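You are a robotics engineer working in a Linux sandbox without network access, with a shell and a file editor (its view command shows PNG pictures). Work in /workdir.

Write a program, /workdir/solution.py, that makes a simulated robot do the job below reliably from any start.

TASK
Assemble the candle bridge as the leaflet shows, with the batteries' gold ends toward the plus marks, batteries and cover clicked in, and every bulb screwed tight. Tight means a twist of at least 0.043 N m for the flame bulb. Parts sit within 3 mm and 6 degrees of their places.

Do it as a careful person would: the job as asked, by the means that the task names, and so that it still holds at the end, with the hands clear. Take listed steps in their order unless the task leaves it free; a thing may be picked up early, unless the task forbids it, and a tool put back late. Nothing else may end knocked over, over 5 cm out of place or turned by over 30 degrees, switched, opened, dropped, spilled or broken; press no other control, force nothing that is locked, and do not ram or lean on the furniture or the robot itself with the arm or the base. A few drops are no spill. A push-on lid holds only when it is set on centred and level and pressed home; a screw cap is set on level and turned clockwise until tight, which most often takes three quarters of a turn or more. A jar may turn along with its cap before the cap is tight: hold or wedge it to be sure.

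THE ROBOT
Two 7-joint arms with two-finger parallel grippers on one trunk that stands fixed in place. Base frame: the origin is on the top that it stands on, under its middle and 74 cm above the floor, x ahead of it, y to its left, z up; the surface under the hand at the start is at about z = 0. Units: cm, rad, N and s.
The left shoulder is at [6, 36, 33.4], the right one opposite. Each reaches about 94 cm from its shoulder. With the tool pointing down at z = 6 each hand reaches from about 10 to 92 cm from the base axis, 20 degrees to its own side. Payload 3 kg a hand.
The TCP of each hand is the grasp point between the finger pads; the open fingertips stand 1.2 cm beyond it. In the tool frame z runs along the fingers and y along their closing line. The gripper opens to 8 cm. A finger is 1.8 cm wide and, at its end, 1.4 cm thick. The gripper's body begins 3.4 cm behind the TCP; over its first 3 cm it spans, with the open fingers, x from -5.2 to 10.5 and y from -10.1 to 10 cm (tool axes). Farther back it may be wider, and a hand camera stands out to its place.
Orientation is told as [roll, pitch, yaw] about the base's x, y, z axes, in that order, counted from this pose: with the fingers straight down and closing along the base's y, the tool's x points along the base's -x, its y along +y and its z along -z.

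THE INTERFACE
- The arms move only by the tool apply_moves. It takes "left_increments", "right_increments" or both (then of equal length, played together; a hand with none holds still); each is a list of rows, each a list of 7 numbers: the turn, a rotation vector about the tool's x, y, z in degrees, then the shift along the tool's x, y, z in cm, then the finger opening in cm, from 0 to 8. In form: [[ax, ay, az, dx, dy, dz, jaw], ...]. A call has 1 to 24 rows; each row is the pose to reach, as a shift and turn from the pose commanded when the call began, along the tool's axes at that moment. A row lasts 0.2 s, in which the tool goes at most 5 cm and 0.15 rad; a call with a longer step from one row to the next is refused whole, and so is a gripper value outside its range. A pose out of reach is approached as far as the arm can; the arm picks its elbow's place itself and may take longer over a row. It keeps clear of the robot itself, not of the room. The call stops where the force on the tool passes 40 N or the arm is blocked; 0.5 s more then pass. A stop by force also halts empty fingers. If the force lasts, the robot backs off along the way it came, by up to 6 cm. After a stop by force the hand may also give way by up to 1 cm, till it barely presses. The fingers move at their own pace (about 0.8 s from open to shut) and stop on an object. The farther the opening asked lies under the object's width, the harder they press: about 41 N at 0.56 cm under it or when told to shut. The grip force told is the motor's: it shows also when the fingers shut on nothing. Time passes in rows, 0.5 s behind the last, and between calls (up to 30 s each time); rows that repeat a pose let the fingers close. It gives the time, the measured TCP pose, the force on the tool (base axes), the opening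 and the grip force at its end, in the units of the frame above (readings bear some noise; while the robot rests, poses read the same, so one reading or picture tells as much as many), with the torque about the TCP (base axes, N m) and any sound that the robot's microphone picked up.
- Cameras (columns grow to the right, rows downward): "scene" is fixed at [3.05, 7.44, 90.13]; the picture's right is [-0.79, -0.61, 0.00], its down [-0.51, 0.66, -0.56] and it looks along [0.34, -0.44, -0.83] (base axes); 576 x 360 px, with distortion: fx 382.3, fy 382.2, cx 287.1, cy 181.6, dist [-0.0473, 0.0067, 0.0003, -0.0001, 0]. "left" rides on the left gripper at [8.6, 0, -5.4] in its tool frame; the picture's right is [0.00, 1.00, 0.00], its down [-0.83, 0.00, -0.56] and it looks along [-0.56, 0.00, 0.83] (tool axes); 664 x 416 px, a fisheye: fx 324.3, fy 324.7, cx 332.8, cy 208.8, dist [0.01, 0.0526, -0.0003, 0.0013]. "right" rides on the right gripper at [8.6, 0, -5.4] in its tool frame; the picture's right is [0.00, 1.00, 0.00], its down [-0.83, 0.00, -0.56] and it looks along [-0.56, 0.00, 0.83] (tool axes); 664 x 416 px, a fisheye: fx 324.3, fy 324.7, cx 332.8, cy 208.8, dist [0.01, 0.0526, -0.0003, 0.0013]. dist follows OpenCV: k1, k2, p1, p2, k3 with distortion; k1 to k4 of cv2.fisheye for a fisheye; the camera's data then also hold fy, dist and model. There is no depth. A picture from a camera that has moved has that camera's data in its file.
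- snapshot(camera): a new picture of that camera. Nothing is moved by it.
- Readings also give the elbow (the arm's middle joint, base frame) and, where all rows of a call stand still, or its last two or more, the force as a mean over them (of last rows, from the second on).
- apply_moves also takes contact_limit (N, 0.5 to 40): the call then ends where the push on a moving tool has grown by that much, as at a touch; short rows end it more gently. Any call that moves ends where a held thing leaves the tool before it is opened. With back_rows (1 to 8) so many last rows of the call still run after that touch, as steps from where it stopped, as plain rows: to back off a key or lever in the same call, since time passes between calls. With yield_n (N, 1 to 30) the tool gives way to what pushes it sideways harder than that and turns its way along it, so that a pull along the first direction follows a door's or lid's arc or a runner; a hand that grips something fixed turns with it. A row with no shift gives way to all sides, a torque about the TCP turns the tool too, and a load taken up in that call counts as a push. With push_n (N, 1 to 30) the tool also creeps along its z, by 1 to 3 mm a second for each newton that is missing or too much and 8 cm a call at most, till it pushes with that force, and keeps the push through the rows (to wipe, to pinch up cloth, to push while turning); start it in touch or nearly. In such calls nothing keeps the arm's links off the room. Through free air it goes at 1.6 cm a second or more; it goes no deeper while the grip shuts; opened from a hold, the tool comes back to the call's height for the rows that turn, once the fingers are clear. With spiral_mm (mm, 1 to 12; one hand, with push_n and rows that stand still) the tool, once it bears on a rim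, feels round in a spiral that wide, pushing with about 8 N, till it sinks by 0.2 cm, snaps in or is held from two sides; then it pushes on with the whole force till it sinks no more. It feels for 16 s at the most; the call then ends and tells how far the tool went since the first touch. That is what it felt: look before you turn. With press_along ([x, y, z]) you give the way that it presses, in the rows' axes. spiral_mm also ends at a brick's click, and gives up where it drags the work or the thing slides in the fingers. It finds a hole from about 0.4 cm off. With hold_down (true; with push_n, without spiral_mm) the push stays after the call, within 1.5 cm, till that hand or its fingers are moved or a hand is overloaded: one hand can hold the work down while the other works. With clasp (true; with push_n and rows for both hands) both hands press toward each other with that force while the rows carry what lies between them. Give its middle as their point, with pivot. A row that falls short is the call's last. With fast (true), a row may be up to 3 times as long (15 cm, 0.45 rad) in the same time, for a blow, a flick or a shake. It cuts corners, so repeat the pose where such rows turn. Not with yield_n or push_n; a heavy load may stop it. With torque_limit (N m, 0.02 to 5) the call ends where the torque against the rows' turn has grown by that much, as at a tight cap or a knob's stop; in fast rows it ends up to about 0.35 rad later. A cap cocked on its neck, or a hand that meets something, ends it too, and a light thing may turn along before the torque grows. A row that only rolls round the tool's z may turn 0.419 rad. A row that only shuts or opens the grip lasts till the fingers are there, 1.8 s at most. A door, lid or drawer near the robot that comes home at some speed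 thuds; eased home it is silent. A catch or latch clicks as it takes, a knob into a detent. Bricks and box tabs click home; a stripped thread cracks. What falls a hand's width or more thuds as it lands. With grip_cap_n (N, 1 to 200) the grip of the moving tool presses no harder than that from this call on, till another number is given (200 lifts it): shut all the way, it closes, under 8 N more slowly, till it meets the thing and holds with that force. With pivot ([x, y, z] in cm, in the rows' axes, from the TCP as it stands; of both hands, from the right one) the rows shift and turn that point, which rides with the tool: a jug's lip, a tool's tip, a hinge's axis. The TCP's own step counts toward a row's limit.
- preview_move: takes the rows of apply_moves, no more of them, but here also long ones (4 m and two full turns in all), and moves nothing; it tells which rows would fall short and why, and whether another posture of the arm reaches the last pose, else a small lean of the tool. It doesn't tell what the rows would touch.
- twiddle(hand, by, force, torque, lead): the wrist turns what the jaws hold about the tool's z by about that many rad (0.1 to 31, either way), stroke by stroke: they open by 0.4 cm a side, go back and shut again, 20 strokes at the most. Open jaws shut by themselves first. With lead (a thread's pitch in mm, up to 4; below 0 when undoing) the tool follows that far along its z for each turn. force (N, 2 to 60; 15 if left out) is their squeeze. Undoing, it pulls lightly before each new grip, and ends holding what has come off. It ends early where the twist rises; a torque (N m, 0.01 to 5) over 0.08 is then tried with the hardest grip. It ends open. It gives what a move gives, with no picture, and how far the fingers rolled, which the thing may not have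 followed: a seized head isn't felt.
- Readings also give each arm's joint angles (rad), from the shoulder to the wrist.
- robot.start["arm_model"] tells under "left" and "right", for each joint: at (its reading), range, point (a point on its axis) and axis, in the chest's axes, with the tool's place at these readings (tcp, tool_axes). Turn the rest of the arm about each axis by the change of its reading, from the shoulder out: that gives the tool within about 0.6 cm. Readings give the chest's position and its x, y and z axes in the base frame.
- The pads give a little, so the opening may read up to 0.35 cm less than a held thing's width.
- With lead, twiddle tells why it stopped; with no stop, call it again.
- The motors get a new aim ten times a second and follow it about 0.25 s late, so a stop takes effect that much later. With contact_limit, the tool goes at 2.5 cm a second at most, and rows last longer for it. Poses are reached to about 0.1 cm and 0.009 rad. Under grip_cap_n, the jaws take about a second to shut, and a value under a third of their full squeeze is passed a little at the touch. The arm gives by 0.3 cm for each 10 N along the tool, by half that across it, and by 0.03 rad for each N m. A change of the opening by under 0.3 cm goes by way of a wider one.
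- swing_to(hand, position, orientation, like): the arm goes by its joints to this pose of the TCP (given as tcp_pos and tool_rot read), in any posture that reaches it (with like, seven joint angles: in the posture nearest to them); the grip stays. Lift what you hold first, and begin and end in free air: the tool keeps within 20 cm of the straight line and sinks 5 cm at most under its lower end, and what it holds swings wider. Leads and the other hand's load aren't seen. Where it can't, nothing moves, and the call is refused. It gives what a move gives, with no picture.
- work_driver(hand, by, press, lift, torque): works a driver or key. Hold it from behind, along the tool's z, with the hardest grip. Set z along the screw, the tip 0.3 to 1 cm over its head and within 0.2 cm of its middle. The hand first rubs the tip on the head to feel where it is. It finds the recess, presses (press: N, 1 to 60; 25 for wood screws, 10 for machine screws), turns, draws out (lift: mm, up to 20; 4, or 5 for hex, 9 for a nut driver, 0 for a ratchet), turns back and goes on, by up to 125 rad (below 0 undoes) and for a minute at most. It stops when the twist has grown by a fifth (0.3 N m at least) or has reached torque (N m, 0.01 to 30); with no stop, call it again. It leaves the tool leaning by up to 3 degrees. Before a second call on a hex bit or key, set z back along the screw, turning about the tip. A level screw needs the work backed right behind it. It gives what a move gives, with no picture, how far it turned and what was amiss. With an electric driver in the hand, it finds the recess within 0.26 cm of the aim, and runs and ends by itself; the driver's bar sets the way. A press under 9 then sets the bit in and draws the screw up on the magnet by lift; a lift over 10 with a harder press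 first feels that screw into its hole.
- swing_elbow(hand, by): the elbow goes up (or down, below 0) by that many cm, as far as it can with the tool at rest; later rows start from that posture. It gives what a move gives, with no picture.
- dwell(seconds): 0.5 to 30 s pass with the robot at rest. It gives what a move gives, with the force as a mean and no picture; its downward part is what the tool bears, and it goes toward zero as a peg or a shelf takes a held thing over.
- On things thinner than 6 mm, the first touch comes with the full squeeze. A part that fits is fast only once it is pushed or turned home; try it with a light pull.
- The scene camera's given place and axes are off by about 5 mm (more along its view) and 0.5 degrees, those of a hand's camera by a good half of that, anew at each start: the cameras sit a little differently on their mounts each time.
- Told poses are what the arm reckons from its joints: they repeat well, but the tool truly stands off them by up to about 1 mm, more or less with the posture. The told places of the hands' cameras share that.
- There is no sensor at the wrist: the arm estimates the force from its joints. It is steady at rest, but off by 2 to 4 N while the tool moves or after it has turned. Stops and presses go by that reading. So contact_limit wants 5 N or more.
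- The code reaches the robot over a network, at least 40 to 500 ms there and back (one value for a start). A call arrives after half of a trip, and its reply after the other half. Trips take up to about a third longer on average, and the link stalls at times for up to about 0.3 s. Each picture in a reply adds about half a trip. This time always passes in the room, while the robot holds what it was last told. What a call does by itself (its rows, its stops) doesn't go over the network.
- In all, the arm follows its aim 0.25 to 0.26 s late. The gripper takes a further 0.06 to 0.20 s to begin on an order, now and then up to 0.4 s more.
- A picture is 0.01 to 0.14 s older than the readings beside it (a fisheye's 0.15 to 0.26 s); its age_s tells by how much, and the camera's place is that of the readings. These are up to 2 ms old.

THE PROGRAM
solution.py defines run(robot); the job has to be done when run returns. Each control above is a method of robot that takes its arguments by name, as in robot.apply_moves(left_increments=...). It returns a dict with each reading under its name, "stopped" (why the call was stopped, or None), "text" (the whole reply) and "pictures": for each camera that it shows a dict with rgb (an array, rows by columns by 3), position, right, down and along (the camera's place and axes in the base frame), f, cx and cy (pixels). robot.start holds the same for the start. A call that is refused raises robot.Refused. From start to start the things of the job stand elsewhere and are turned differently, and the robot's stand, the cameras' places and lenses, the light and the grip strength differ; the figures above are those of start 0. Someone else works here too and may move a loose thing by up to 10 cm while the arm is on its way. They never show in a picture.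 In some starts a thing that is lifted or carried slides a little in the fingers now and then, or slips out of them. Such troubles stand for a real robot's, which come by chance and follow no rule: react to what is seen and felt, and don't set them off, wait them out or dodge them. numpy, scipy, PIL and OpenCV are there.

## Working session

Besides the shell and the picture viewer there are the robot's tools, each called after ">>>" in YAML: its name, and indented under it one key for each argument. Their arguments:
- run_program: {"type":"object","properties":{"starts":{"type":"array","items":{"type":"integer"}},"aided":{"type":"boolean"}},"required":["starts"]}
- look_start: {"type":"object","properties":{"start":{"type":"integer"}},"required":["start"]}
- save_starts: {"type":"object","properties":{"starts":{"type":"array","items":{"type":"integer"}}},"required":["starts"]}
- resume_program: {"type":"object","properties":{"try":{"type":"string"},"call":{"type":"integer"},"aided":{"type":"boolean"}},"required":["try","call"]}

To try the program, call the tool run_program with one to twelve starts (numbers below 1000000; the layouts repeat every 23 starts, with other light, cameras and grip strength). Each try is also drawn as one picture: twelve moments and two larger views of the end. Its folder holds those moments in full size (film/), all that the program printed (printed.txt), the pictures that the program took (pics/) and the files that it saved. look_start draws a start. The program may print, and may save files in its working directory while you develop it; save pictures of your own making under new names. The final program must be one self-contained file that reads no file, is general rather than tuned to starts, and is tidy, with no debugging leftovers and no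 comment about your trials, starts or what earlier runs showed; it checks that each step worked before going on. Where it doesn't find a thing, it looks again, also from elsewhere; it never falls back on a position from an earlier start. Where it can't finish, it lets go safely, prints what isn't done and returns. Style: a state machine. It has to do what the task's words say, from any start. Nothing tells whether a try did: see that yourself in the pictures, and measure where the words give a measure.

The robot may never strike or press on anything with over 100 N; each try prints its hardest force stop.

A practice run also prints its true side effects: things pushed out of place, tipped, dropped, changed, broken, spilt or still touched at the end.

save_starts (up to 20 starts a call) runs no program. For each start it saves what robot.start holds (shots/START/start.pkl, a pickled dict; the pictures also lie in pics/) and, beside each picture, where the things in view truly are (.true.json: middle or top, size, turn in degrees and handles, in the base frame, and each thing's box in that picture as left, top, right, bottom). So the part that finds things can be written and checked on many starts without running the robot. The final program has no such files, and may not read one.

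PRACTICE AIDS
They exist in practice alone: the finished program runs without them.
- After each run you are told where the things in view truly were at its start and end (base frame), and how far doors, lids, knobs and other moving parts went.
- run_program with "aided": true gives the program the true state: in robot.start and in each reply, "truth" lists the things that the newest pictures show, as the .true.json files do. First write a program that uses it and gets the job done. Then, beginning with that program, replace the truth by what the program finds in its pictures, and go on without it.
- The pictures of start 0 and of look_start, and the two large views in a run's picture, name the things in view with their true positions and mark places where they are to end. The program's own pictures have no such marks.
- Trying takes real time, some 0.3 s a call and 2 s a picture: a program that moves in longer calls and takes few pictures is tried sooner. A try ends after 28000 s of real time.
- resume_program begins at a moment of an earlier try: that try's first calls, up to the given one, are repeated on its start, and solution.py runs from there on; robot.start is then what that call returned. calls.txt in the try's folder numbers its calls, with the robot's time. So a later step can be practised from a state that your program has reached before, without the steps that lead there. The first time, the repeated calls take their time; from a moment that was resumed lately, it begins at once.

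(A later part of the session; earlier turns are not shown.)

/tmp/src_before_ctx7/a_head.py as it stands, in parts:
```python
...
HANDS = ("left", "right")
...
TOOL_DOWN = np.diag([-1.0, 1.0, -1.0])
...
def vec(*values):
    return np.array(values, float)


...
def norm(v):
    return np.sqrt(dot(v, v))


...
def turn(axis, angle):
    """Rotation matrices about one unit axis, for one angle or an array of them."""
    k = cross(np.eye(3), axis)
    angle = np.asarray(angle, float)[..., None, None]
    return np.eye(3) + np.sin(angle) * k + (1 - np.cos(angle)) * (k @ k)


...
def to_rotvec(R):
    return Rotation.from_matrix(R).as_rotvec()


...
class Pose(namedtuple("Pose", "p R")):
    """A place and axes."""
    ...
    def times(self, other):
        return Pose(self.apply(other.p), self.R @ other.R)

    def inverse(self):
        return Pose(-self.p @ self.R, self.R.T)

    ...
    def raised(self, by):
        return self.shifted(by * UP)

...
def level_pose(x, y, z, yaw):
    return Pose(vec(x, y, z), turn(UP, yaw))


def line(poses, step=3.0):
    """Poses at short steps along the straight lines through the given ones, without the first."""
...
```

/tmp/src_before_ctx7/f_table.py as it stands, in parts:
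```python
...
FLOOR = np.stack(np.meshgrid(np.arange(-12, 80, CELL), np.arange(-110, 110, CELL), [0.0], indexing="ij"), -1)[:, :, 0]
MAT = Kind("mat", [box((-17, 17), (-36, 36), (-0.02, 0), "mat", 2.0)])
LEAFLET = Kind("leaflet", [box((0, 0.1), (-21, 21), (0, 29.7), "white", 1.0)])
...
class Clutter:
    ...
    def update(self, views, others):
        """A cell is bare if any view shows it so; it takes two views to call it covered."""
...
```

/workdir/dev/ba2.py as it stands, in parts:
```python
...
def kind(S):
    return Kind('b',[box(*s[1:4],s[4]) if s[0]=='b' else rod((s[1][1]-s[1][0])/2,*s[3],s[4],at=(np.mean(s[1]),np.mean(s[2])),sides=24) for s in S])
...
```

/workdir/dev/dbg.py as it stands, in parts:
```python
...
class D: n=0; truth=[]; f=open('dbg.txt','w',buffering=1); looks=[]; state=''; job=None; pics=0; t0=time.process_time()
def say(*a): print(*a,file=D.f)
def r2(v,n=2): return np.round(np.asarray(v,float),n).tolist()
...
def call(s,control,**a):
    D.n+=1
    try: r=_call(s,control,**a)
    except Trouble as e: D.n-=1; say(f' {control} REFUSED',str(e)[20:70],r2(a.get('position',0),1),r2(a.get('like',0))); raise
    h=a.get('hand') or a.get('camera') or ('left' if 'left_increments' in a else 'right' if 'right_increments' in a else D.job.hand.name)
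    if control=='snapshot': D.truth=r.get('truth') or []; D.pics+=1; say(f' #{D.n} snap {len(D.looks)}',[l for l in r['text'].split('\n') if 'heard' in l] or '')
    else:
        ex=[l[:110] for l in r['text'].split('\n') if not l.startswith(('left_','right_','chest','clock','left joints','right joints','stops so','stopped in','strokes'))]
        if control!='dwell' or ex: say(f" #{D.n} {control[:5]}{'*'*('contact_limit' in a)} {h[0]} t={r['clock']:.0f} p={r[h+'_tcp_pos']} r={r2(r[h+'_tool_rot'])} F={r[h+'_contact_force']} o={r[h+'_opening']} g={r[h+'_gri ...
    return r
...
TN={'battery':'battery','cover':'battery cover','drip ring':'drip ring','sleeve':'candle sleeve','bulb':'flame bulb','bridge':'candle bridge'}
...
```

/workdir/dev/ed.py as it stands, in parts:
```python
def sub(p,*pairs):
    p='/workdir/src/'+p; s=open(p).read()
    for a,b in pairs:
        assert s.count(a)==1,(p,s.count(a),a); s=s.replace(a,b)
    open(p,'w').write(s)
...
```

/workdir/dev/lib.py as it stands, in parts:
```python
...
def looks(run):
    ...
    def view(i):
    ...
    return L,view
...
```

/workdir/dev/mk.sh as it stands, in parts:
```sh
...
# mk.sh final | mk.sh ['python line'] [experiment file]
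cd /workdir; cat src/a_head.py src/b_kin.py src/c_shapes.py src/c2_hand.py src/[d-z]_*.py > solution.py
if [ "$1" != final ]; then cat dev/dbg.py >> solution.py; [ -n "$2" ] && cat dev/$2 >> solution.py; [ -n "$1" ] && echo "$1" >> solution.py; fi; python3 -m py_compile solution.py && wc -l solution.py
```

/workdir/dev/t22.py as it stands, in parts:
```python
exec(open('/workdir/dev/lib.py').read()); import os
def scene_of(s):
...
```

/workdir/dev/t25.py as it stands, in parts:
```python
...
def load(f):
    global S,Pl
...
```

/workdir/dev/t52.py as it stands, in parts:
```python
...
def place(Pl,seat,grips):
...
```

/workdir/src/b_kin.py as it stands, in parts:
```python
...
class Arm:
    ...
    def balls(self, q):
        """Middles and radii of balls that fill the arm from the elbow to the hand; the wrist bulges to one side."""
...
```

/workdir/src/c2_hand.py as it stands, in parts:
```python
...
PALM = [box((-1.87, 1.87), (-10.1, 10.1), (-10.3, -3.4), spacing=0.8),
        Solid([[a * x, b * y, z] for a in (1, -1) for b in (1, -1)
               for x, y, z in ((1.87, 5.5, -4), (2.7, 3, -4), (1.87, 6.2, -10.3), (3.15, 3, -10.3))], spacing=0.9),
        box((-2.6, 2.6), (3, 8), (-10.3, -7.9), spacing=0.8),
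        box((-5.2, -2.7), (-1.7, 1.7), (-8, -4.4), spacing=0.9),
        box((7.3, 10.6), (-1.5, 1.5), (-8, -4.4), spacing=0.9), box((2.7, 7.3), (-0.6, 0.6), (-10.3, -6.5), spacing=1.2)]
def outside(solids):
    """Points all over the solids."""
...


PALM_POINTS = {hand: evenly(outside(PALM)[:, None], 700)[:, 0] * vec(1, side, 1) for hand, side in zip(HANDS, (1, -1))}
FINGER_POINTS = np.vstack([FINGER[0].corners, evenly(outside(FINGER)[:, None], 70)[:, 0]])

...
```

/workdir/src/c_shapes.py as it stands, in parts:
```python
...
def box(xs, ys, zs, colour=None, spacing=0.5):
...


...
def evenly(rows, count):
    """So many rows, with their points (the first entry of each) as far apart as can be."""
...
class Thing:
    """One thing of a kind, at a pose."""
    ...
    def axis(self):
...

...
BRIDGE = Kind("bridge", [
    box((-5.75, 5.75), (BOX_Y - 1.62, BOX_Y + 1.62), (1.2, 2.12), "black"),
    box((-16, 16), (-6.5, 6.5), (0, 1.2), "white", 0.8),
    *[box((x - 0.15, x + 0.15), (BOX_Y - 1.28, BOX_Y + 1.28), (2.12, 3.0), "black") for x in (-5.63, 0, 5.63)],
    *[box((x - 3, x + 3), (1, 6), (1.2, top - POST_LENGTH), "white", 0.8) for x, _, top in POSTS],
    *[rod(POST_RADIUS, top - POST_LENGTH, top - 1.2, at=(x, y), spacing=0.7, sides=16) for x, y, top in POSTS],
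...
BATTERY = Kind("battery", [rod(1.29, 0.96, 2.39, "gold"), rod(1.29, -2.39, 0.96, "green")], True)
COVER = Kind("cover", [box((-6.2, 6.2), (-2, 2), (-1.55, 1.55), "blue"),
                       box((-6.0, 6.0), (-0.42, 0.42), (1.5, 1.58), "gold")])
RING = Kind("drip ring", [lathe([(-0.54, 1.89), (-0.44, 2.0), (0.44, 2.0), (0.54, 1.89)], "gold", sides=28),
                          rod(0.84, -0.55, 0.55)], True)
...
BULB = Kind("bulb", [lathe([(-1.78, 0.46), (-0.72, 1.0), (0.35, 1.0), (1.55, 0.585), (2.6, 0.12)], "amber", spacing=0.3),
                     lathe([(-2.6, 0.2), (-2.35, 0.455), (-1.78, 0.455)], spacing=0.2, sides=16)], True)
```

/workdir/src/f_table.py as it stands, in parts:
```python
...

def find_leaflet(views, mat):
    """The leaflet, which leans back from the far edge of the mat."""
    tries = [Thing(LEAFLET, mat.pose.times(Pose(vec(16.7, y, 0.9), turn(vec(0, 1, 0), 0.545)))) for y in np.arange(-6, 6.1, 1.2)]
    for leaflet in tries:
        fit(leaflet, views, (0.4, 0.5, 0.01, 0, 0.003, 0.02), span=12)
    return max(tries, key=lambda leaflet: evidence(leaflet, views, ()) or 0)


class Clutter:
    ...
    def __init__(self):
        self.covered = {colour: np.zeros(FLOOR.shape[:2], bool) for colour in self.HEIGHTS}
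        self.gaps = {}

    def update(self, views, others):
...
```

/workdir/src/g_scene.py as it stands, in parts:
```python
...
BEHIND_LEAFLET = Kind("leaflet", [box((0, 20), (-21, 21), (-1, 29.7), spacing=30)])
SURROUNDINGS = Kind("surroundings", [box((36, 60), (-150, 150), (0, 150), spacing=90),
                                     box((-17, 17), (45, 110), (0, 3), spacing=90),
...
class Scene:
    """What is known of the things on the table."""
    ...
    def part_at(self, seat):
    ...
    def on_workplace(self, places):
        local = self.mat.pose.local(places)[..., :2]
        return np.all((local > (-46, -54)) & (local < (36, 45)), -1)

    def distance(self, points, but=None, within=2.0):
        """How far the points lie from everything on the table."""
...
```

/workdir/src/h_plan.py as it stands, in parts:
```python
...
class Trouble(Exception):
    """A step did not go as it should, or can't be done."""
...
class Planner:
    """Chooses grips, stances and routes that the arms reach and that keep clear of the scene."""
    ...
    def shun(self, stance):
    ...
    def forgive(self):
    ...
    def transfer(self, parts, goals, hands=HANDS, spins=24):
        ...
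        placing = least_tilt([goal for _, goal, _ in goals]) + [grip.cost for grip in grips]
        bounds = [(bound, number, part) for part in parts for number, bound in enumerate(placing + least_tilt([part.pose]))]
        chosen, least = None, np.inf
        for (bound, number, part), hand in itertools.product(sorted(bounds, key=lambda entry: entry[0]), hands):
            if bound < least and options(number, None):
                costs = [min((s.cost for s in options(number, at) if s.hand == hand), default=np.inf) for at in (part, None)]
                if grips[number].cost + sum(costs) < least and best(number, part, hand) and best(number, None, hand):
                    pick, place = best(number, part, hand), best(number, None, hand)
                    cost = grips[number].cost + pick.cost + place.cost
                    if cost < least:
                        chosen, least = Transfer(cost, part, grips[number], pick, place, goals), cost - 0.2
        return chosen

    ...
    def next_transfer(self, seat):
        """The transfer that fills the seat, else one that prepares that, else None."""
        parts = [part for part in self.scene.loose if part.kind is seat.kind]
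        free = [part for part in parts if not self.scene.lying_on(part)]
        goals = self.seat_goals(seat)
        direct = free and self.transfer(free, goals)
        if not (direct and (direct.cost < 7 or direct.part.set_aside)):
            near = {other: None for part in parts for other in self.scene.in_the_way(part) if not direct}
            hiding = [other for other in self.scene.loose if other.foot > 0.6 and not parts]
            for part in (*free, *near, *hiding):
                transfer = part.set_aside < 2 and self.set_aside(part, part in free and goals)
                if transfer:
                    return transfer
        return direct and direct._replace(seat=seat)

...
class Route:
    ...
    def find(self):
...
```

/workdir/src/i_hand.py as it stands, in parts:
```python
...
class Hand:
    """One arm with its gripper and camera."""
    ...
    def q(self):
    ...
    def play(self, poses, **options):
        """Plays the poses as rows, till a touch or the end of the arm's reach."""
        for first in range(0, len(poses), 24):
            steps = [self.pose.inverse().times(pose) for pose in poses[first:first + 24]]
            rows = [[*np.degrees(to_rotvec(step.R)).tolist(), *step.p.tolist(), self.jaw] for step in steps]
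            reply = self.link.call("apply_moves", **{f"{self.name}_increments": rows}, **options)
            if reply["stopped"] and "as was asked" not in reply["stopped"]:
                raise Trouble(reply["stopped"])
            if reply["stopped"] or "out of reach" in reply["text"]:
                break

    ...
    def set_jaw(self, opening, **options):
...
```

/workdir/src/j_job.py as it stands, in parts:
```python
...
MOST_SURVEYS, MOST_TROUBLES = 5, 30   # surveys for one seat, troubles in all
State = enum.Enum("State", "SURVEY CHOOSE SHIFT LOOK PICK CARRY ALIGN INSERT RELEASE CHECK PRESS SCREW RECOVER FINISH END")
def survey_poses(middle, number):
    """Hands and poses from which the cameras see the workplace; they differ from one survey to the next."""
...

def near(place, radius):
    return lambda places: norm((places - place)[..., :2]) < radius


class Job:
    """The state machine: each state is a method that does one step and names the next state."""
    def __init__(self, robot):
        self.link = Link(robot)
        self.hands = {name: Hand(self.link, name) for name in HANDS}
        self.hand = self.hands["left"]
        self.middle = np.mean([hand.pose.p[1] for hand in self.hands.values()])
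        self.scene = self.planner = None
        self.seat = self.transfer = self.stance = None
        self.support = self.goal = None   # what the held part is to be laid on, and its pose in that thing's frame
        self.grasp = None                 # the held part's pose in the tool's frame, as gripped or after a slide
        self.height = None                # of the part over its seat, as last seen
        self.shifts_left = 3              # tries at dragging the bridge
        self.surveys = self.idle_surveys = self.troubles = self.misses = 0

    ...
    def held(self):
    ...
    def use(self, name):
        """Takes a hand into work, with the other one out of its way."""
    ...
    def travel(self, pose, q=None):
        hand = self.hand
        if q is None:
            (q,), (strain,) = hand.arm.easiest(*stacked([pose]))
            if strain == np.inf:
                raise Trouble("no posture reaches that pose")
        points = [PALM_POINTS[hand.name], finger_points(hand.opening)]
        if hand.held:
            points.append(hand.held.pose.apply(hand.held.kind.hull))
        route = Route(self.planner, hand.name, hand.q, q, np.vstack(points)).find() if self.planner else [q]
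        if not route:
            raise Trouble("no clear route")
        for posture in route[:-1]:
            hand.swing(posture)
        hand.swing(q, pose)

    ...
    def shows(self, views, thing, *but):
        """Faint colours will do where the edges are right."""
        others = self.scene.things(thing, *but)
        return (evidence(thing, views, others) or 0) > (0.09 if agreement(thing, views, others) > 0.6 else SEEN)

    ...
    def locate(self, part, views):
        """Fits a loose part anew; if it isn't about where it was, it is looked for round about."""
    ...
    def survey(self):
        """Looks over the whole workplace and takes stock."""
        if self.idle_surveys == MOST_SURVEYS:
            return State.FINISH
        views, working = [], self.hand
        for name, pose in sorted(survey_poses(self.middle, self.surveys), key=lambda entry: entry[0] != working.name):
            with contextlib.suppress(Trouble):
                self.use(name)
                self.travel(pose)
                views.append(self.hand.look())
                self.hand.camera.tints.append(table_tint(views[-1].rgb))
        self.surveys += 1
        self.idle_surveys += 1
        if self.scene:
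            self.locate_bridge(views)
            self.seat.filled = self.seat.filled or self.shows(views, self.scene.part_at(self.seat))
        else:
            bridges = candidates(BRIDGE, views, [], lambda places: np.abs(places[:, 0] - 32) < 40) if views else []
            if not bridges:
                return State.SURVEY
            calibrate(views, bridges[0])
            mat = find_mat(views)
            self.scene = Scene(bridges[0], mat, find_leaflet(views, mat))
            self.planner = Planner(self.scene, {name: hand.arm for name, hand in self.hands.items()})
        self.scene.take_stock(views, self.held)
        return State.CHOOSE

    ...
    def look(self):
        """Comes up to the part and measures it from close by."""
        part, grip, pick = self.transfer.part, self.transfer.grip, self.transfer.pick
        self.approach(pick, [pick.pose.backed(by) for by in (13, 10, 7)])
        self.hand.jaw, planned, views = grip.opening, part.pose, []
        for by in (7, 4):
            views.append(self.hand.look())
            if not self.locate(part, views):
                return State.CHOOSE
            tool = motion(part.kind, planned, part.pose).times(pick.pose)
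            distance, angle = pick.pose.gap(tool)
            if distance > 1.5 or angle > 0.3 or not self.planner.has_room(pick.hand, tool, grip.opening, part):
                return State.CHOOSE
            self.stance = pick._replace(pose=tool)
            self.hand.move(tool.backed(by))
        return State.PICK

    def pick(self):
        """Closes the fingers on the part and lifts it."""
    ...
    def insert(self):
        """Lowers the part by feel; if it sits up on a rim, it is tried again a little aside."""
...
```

```bash
cd /workdir
cat > /tmp/e.py <<'E'
import sys; sys.path.insert(0,'/workdir/dev')
from ed import *
sub('c2_hand.py',('''PALM_POINTS = {hand: evenly(outside(PALM)[:, None], 700)[:, 0] * vec(1, side, 1) for hand, side in zip(HANDS, (1, -1))}
''','''def palm_points():
    """Points over the gripper's body, the first few far apart; on its underside no post fits between them."""
    points = outside(PALM)
    points = points[np.min([solid.distance(points) for solid in PALM], 0) > -0.05]
    underside = list(itertools.product(np.linspace(-1.2, 1.2, 4), np.linspace(-9.5, 9.5, 24), [-3.4]))
    return np.vstack([evenly(points[:, None], 650)[:, 0], underside])


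PALM_POINTS = dict(zip(HANDS, palm_points() * vec((1, 1, 1), (1, -1, 1))[:, None]))
'''))
sub('f_table.py',('''def find_leaflet(views, mat):
    """The leaflet, which leans back from the far edge of the mat."""
    tries = [Thing(LEAFLET, mat.pose.times(Pose(vec(16.7, y, 0.9), turn(vec(0, 1, 0), 0.545)))) for y in np.arange(-6, 6.1, 1.2)]
''','''def leaflet_at(mat, y):
    """The leaflet leans back from the far edge of the mat."""
    return Thing(LEAFLET, mat.pose.times(Pose(vec(16.7, y, 0.9), turn(vec(0, 1, 0), 0.545))))


def find_leaflet(views, mat):
    tries = [leaflet_at(mat, y) for y in np.arange(-6, 6.1, 1.2)]
'''),("        self.gaps = {}\n","        self.gaps = {colour: np.full(FLOOR.shape[:2], np.inf) for colour in self.HEIGHTS}\n"))
sub('g_scene.py',("box((36, 60), (-150, 150)","box((36.6, 60), (-150, 150)"),("(local < (36, 45))","(local < (37, 45))"))
sub('h_plan.py',("""                    cost = grips[number].cost + pick.cost + place.cost
""","""                    wrist_flip = 2 * max(abs(pick.q[4] - place.q[4]) - 1, 0)
                    cost = grips[number].cost + pick.cost + place.cost + wrist_flip
"""))
sub('j_job.py',('''def near(place, radius):''','''def unseen_table(middle):
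    """What the arms keep clear of before the first survey: a table whose wall stands just beyond that survey's poses."""
    mat = Thing(MAT, level_pose(31, middle, 0, 0))
    return Scene(Thing(BRIDGE, mat.pose), mat, leaflet_at(mat, 0))


def near(place, radius):'''),
("        self.scene = self.planner = None\n","        self.scene = None\n        self.planner = Planner(unseen_table(self.middle), {name: hand.arm for name, hand in self.hands.items()})\n"),
(".find() if self.planner else [q]",".find()"),
("Planner(self.scene, {name: hand.arm for name, hand in self.hands.items()})","Planner(self.scene, self.planner.arms)"),
("(0.09 if agreement","(0.04 if agreement"),
("""            if not self.locate(part, views):
                return State.CHOOSE
            tool""","""            if not self.locate(part, views):
                self.planner.shun(pick)
                return State.CHOOSE
            tool"""))
E
python3 /tmp/e.py
cat > dev/x30.py <<'E'

# ---- drop injection
import inspect,textwrap,os
START=int(os.getcwd().split('start')[-1]); RNG=np.random.default_rng(START); D.left=0; D.others=None; D.seat=None; D.mode=None; D.lift=False
MOST_SURVEYS=3; MOST_TROUBLES=999
src=textwrap.dedent(inspect.getsource(Planner.next_transfer)).replace("if part.kind is seat.kind]","if part.kind is seat.kind and is_target(part)]")
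exec(src); Planner.next_transfer=next_transfer
def is_target(part): return D.others is None or all(norm(part.pose.p-o)>2 for o in D.others)
def let_fall(hand,poses):
    J=D.job; kind=hand.held.kind; D.others=[p.pose.p for p in J.scene.loose if p.kind is kind]; D.left-=1; D.fresh=True
    steps=[hand.pose.inverse().times(p) for p in poses]
    rows=[[*np.degrees(to_rotvec(s.R)).tolist(),*s.p.tolist(),0.0 if i<len(steps)-4 else min(8,hand.opening+1.5)] for i,s in enumerate(steps)]
    hand.link.call('apply_moves',**{hand.name+'_increments':rows}); say('  DROP',kind.name,'from',r2(hand.pose.p,0),D.state)
    hand.link.call('dwell',seconds=2); hand.set_jaw(0); J.stance=None
    raise Trouble('injected')
_swing=Hand.swing
def swing(s,q,pose=None,splits=4):
    if D.state=='CARRY' and s.held and D.left>0 and splits==4 and (pose is not None or RNG.random()<.5):
        q0=s.q; d=norm(s.arm.pose(q).p-s.pose.p)+20*np.abs(q-q0).max(); f=RNG.uniform(.15,.9); a=max(0,f-12/d); b=min(1,f+3/d)
        if a>.05: _swing(s,q0+a*(q-q0))
        else: a=0
        let_fall(s,line([s.pose,s.arm.pose(q0+b*(q-q0))],2.5))
    _swing(s,q,pose,splits)
Hand.swing=swing
_wd=Job.withdraw
def withdraw(s,h):
    if D.state=='PICK' and D.left>0 and RNG.random()<.3:
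        p=s.hand.pose; let_fall(s.hand,[p.raised(z) for z in np.linspace(0,RNG.uniform(4,6),6)[1:]])
    _wd(s,h)
Job.withdraw=withdraw
_choose=Job.choose
def choose(s):
    S=s.scene
    if D.mode is None:
        D.mode=PLAN[START]; keep={'b':[0,1,2,3,5],'r':[3,4,5,7,8,9,10,12],'u':[13,14,15,16,17]}[D.mode]
        for i,x in enumerate(S.seats): x.done=i not in keep
        s.shifts_left=3*(D.mode=='b')
    seat=next((x for x in S.seats if not x.done),None)
    if seat is not D.seat:
        if D.seat: say('  RESULT',D.seat.name,'OK' if D.seat.filled else 'LOST')
        D.seat=seat; D.others=None; D.left=1+(seat is not None and seat.kind in (COVER,BATTERY,BULB)); D.tr=s.troubles
    if s.link.readings['clock']>LIMIT and not s.held and D.others is None: return State.FINISH
    if s.troubles-D.tr>7 and not s.held: return give_up(s)
    return _choose(s)
Job.choose=choose
def give_up(s):
    S=s.scene; s.seat.done=True; s.idle_surveys=0; s.planner.forgive(); S.stale=False
    if s.seat.kind is RING: S.seats[S.seats.index(s.seat)+5].done=True
    if s.seat.kind is BATTERY: S.seats[2].done=False
    return State.CHOOSE
_survey=Job.survey
def survey(s):
    if s.idle_surveys>=MOST_SURVEYS and s.seat: return give_up(s)
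    k=len(D.looks); r=_survey(s)
    if D.others is not None:
        T={tuple(t['centre']):t['tilt'] for l in D.looks[k:] for t in l['truth'] if t['name']==TN[s.seat.kind.name]}
        seated=[s.scene.part_at(x).pose.p for x in s.scene.seats if x.filled and x.kind is s.seat.kind]
        say('  AFTER true',[(c,t) for c,t in T.items() if all(norm(vec(*c)-o)>1.5 for o in D.others+seated)],'found',[(r2(p.pose.p,1),r2(p.axis[2]),r2(p.evidence)) for p in s.scene.loose if p.kind is s.seat.kind and is_target(p)],'k',k)
        if D.fresh: s.idle_surveys=1; D.fresh=False
    return r
Job.survey=survey
def screw(s):
    s.hand.held=None; s.seat.filled=s.seat.done=True; s.idle_surveys=0; s.hand.set_jaw(3); s.withdraw(7); return State.CHOOSE
Job.screw=screw
LIMIT=1400
PLAN={141:'b',145:'r',148:'u',151:'r',153:'b',157:'r',159:'u',158:'r',139:'b',144:'r'}
E
dev/mk.sh "" x30.py; cat dev/t22.py | head -50; export OMP_NUM_THREADS=1 OPENBLAS_NUM_THREADS=1; cat > /tmp/a.py <<'E'
exec(open('/workdir/dev/lib.py').read())
for s in (6,0,12,2):
    d=pickle.load(open(f'/workdir/shots/{s}/start.pkl','rb'))
    class R: start=d; Refused=KeyError
    J=Job(R()); t=time.time(); log=[]
    def swing(h,q,pose=None):
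        way=np.linspace(h.q,q,20); m,r=h.arm.balls(way); log.append((m[...,0]+r).max()); g=h.arm.pose(q)
        J.link.readings.update({h.name+'_joint angles':q,h.name+'_tcp_pos':g.p,h.name+'_tool_rot':Rotation.from_matrix(g.R@TOOL_DOWN).as_euler('xyz')})
    Hand.swing=swing
    for name,pose in sorted(survey_poses(J.middle,0),key=lambda e:e[0]!='left'):
        try: J.use(name); J.travel(pose)
        except Trouble as e: print('  ',name,pose.p,e)
    print(s,len(log),max(log).round(1),round(time.time()-t,1))
E
python3 /tmp/a.py
```

```text
2205 solution.py
exec(open('/workdir/dev/lib.py').read()); import os
def scene_of(s):
    d=pickle.load(open(f'/workdir/shots/{s}/start.pkl','rb')); ch=Pose(np.array(d['chest position']),np.array(d['chest axes']).T)
    A={h:Arm(d['arm_model'][h],ch) for h in HANDS}; m,l,P,cov=world(s); b=Thing(BRIDGE,Pose(*pickle.load(open(f'/workdir/dev/cal{s}.pkl','rb'))[1]))
    S=Scene(b,m,l); S.loose=P; S.clutter.covered=cov
    for c in cov: S.clutter.gaps[c]=CELL*(ndimage.distance_transform_edt(~cov[c])-ndimage.distance_transform_edt(cov[c]))
    return S,Planner(S,A)
tl=lambda st:int(np.degrees(np.arccos(-st.pose.R[2,2].clip(-1,1))))
def show(t): return '%s%.1f(%d/%d%s)'%(t.pick.hand[0],t.cost,tl(t.pick),tl(t.place),(' z%.1f'%t.place.pose.p[2])*(t.part.kind is COVER)+'~'*bool(t.grip.aside)+''.join(c for c,st in zip('pP',(t.pick,t.place)) if abs(st.q[4])>1.8))
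def far(st,ends): return next(g for g in (Pl.along(st.hand,st.q,st.pose,e) for e in ends) if g is not None)
def trip(t):
    h=t.pick.hand; o=''; pts=np.vstack([PALM_POINTS[h],finger_points(t.grip.width+1)]); q=Q[h]
    for st,held in ((t.pick,0),(t.place,1)):
        g=far(st,[st.before.raised(5),st.before.raised(3),st.before] if held else [st.pose.backed(d) for d in (13,10,7,4)])
        t0=time.time(); r=Route(Pl,h,q,g,np.vstack([pts,t.grip.pose.local(t.part.kind.hull)]) if held else pts).find(); TT[0]+=time.time()-t0
        if r is None: o+='!route%d'%held; pickle.dump((s,h,q,g,t.grip.pose.local(t.part.kind.hull) if held else np.zeros((0,3)),t.grip.width,[x.filled for x in S.seats],[(p.kind.name,tuple(p.pose)) for p in S.loose]),open('/tmp/fail%d_%d.pkl'%(s,len(hops)),'wb'))
        else: hops.append(len(r))
        q=far(st,[st.pose.raised(d) for d in (6,4.8,3.6,2)]+[st.after])
        if not held: S.loose.remove(t.part)
    S.loose.append(t.part); Q[h]=g; return o
if __name__=='__main__':
  for s in map(int,sys.argv[1:]):
    S,Pl=scene_of(s); out=''; t0=time.time(); last=None; Q={h:Pl.arms[h].parked for h in HANDS}; hops=[]; TT=[0]
    by=S.way_out()
    if by is not None:
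        try: st=Pl.over(S.seats[-1],'left',-3.5,LEANS[:5],3,3,lambda t:[(0,t.shifted(by))]); out+=' shift%s %s%.1f%s'%(by[:2].round(1),st.hand[0],st.cost,'P'*bool(abs(st.q[4])>1.8)); S.bridge.pose=S.bridge.pose.shifted(by)
        except Trouble: out+=' NOSHIFT'
    for seat in S.seats[:int(os.environ.get('N',18))]:
        if seat.kind is not last: out+=' |'+seat.kind.name[:3]; last=seat.kind
        while True:
            t=Pl.next_transfer(seat); to=t and t.seat
            if t: out+=trip(t)
            if to or not t: break
            out+=' [%s %s]'%(t.part.kind.name[:3],show(t)); t.part.pose=t.place.pose.times(t.grip.pose.inverse()); t.part.set_aside+=1
        if t: out+=' '+(show(t) if t.cost>2 else t.pick.hand[0]); S.loose.remove(t.part)
        else: out+=' NONE'
        seat.filled=True
        if t and (seat.kind in (BATTERY,COVER) or seat.kind is BULB and not along_bulb(BULB,t.grip.pose)):
            try:
                st=Pl.over(seat,t.pick.hand,-.4,SLIGHT_LEANS,3.2,3.4,strokes) if seat.kind is BULB else Pl.over(seat,t.pick.hand,(seat.kind.corners@seat.pose.R[2]).max(),LEANS[:5],0,2.5)
                if st.cost>1.5: out+=">%s%.1f@%d%s"%(st.hand[0],st.cost,tl(st),'P'*bool(abs(st.q[4])>1.8))
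            except Trouble: out+='>NOOVER'
    print(s,'%.0fs'%(time.time()-t0),'%.0fs'%TT[0],np.bincount(hops)[1:],out,flush=True)
6 14 66.7 2.1
0 14 66.7 1.4
12 12 66.6 0.8
2 14 68.9 1.2
```

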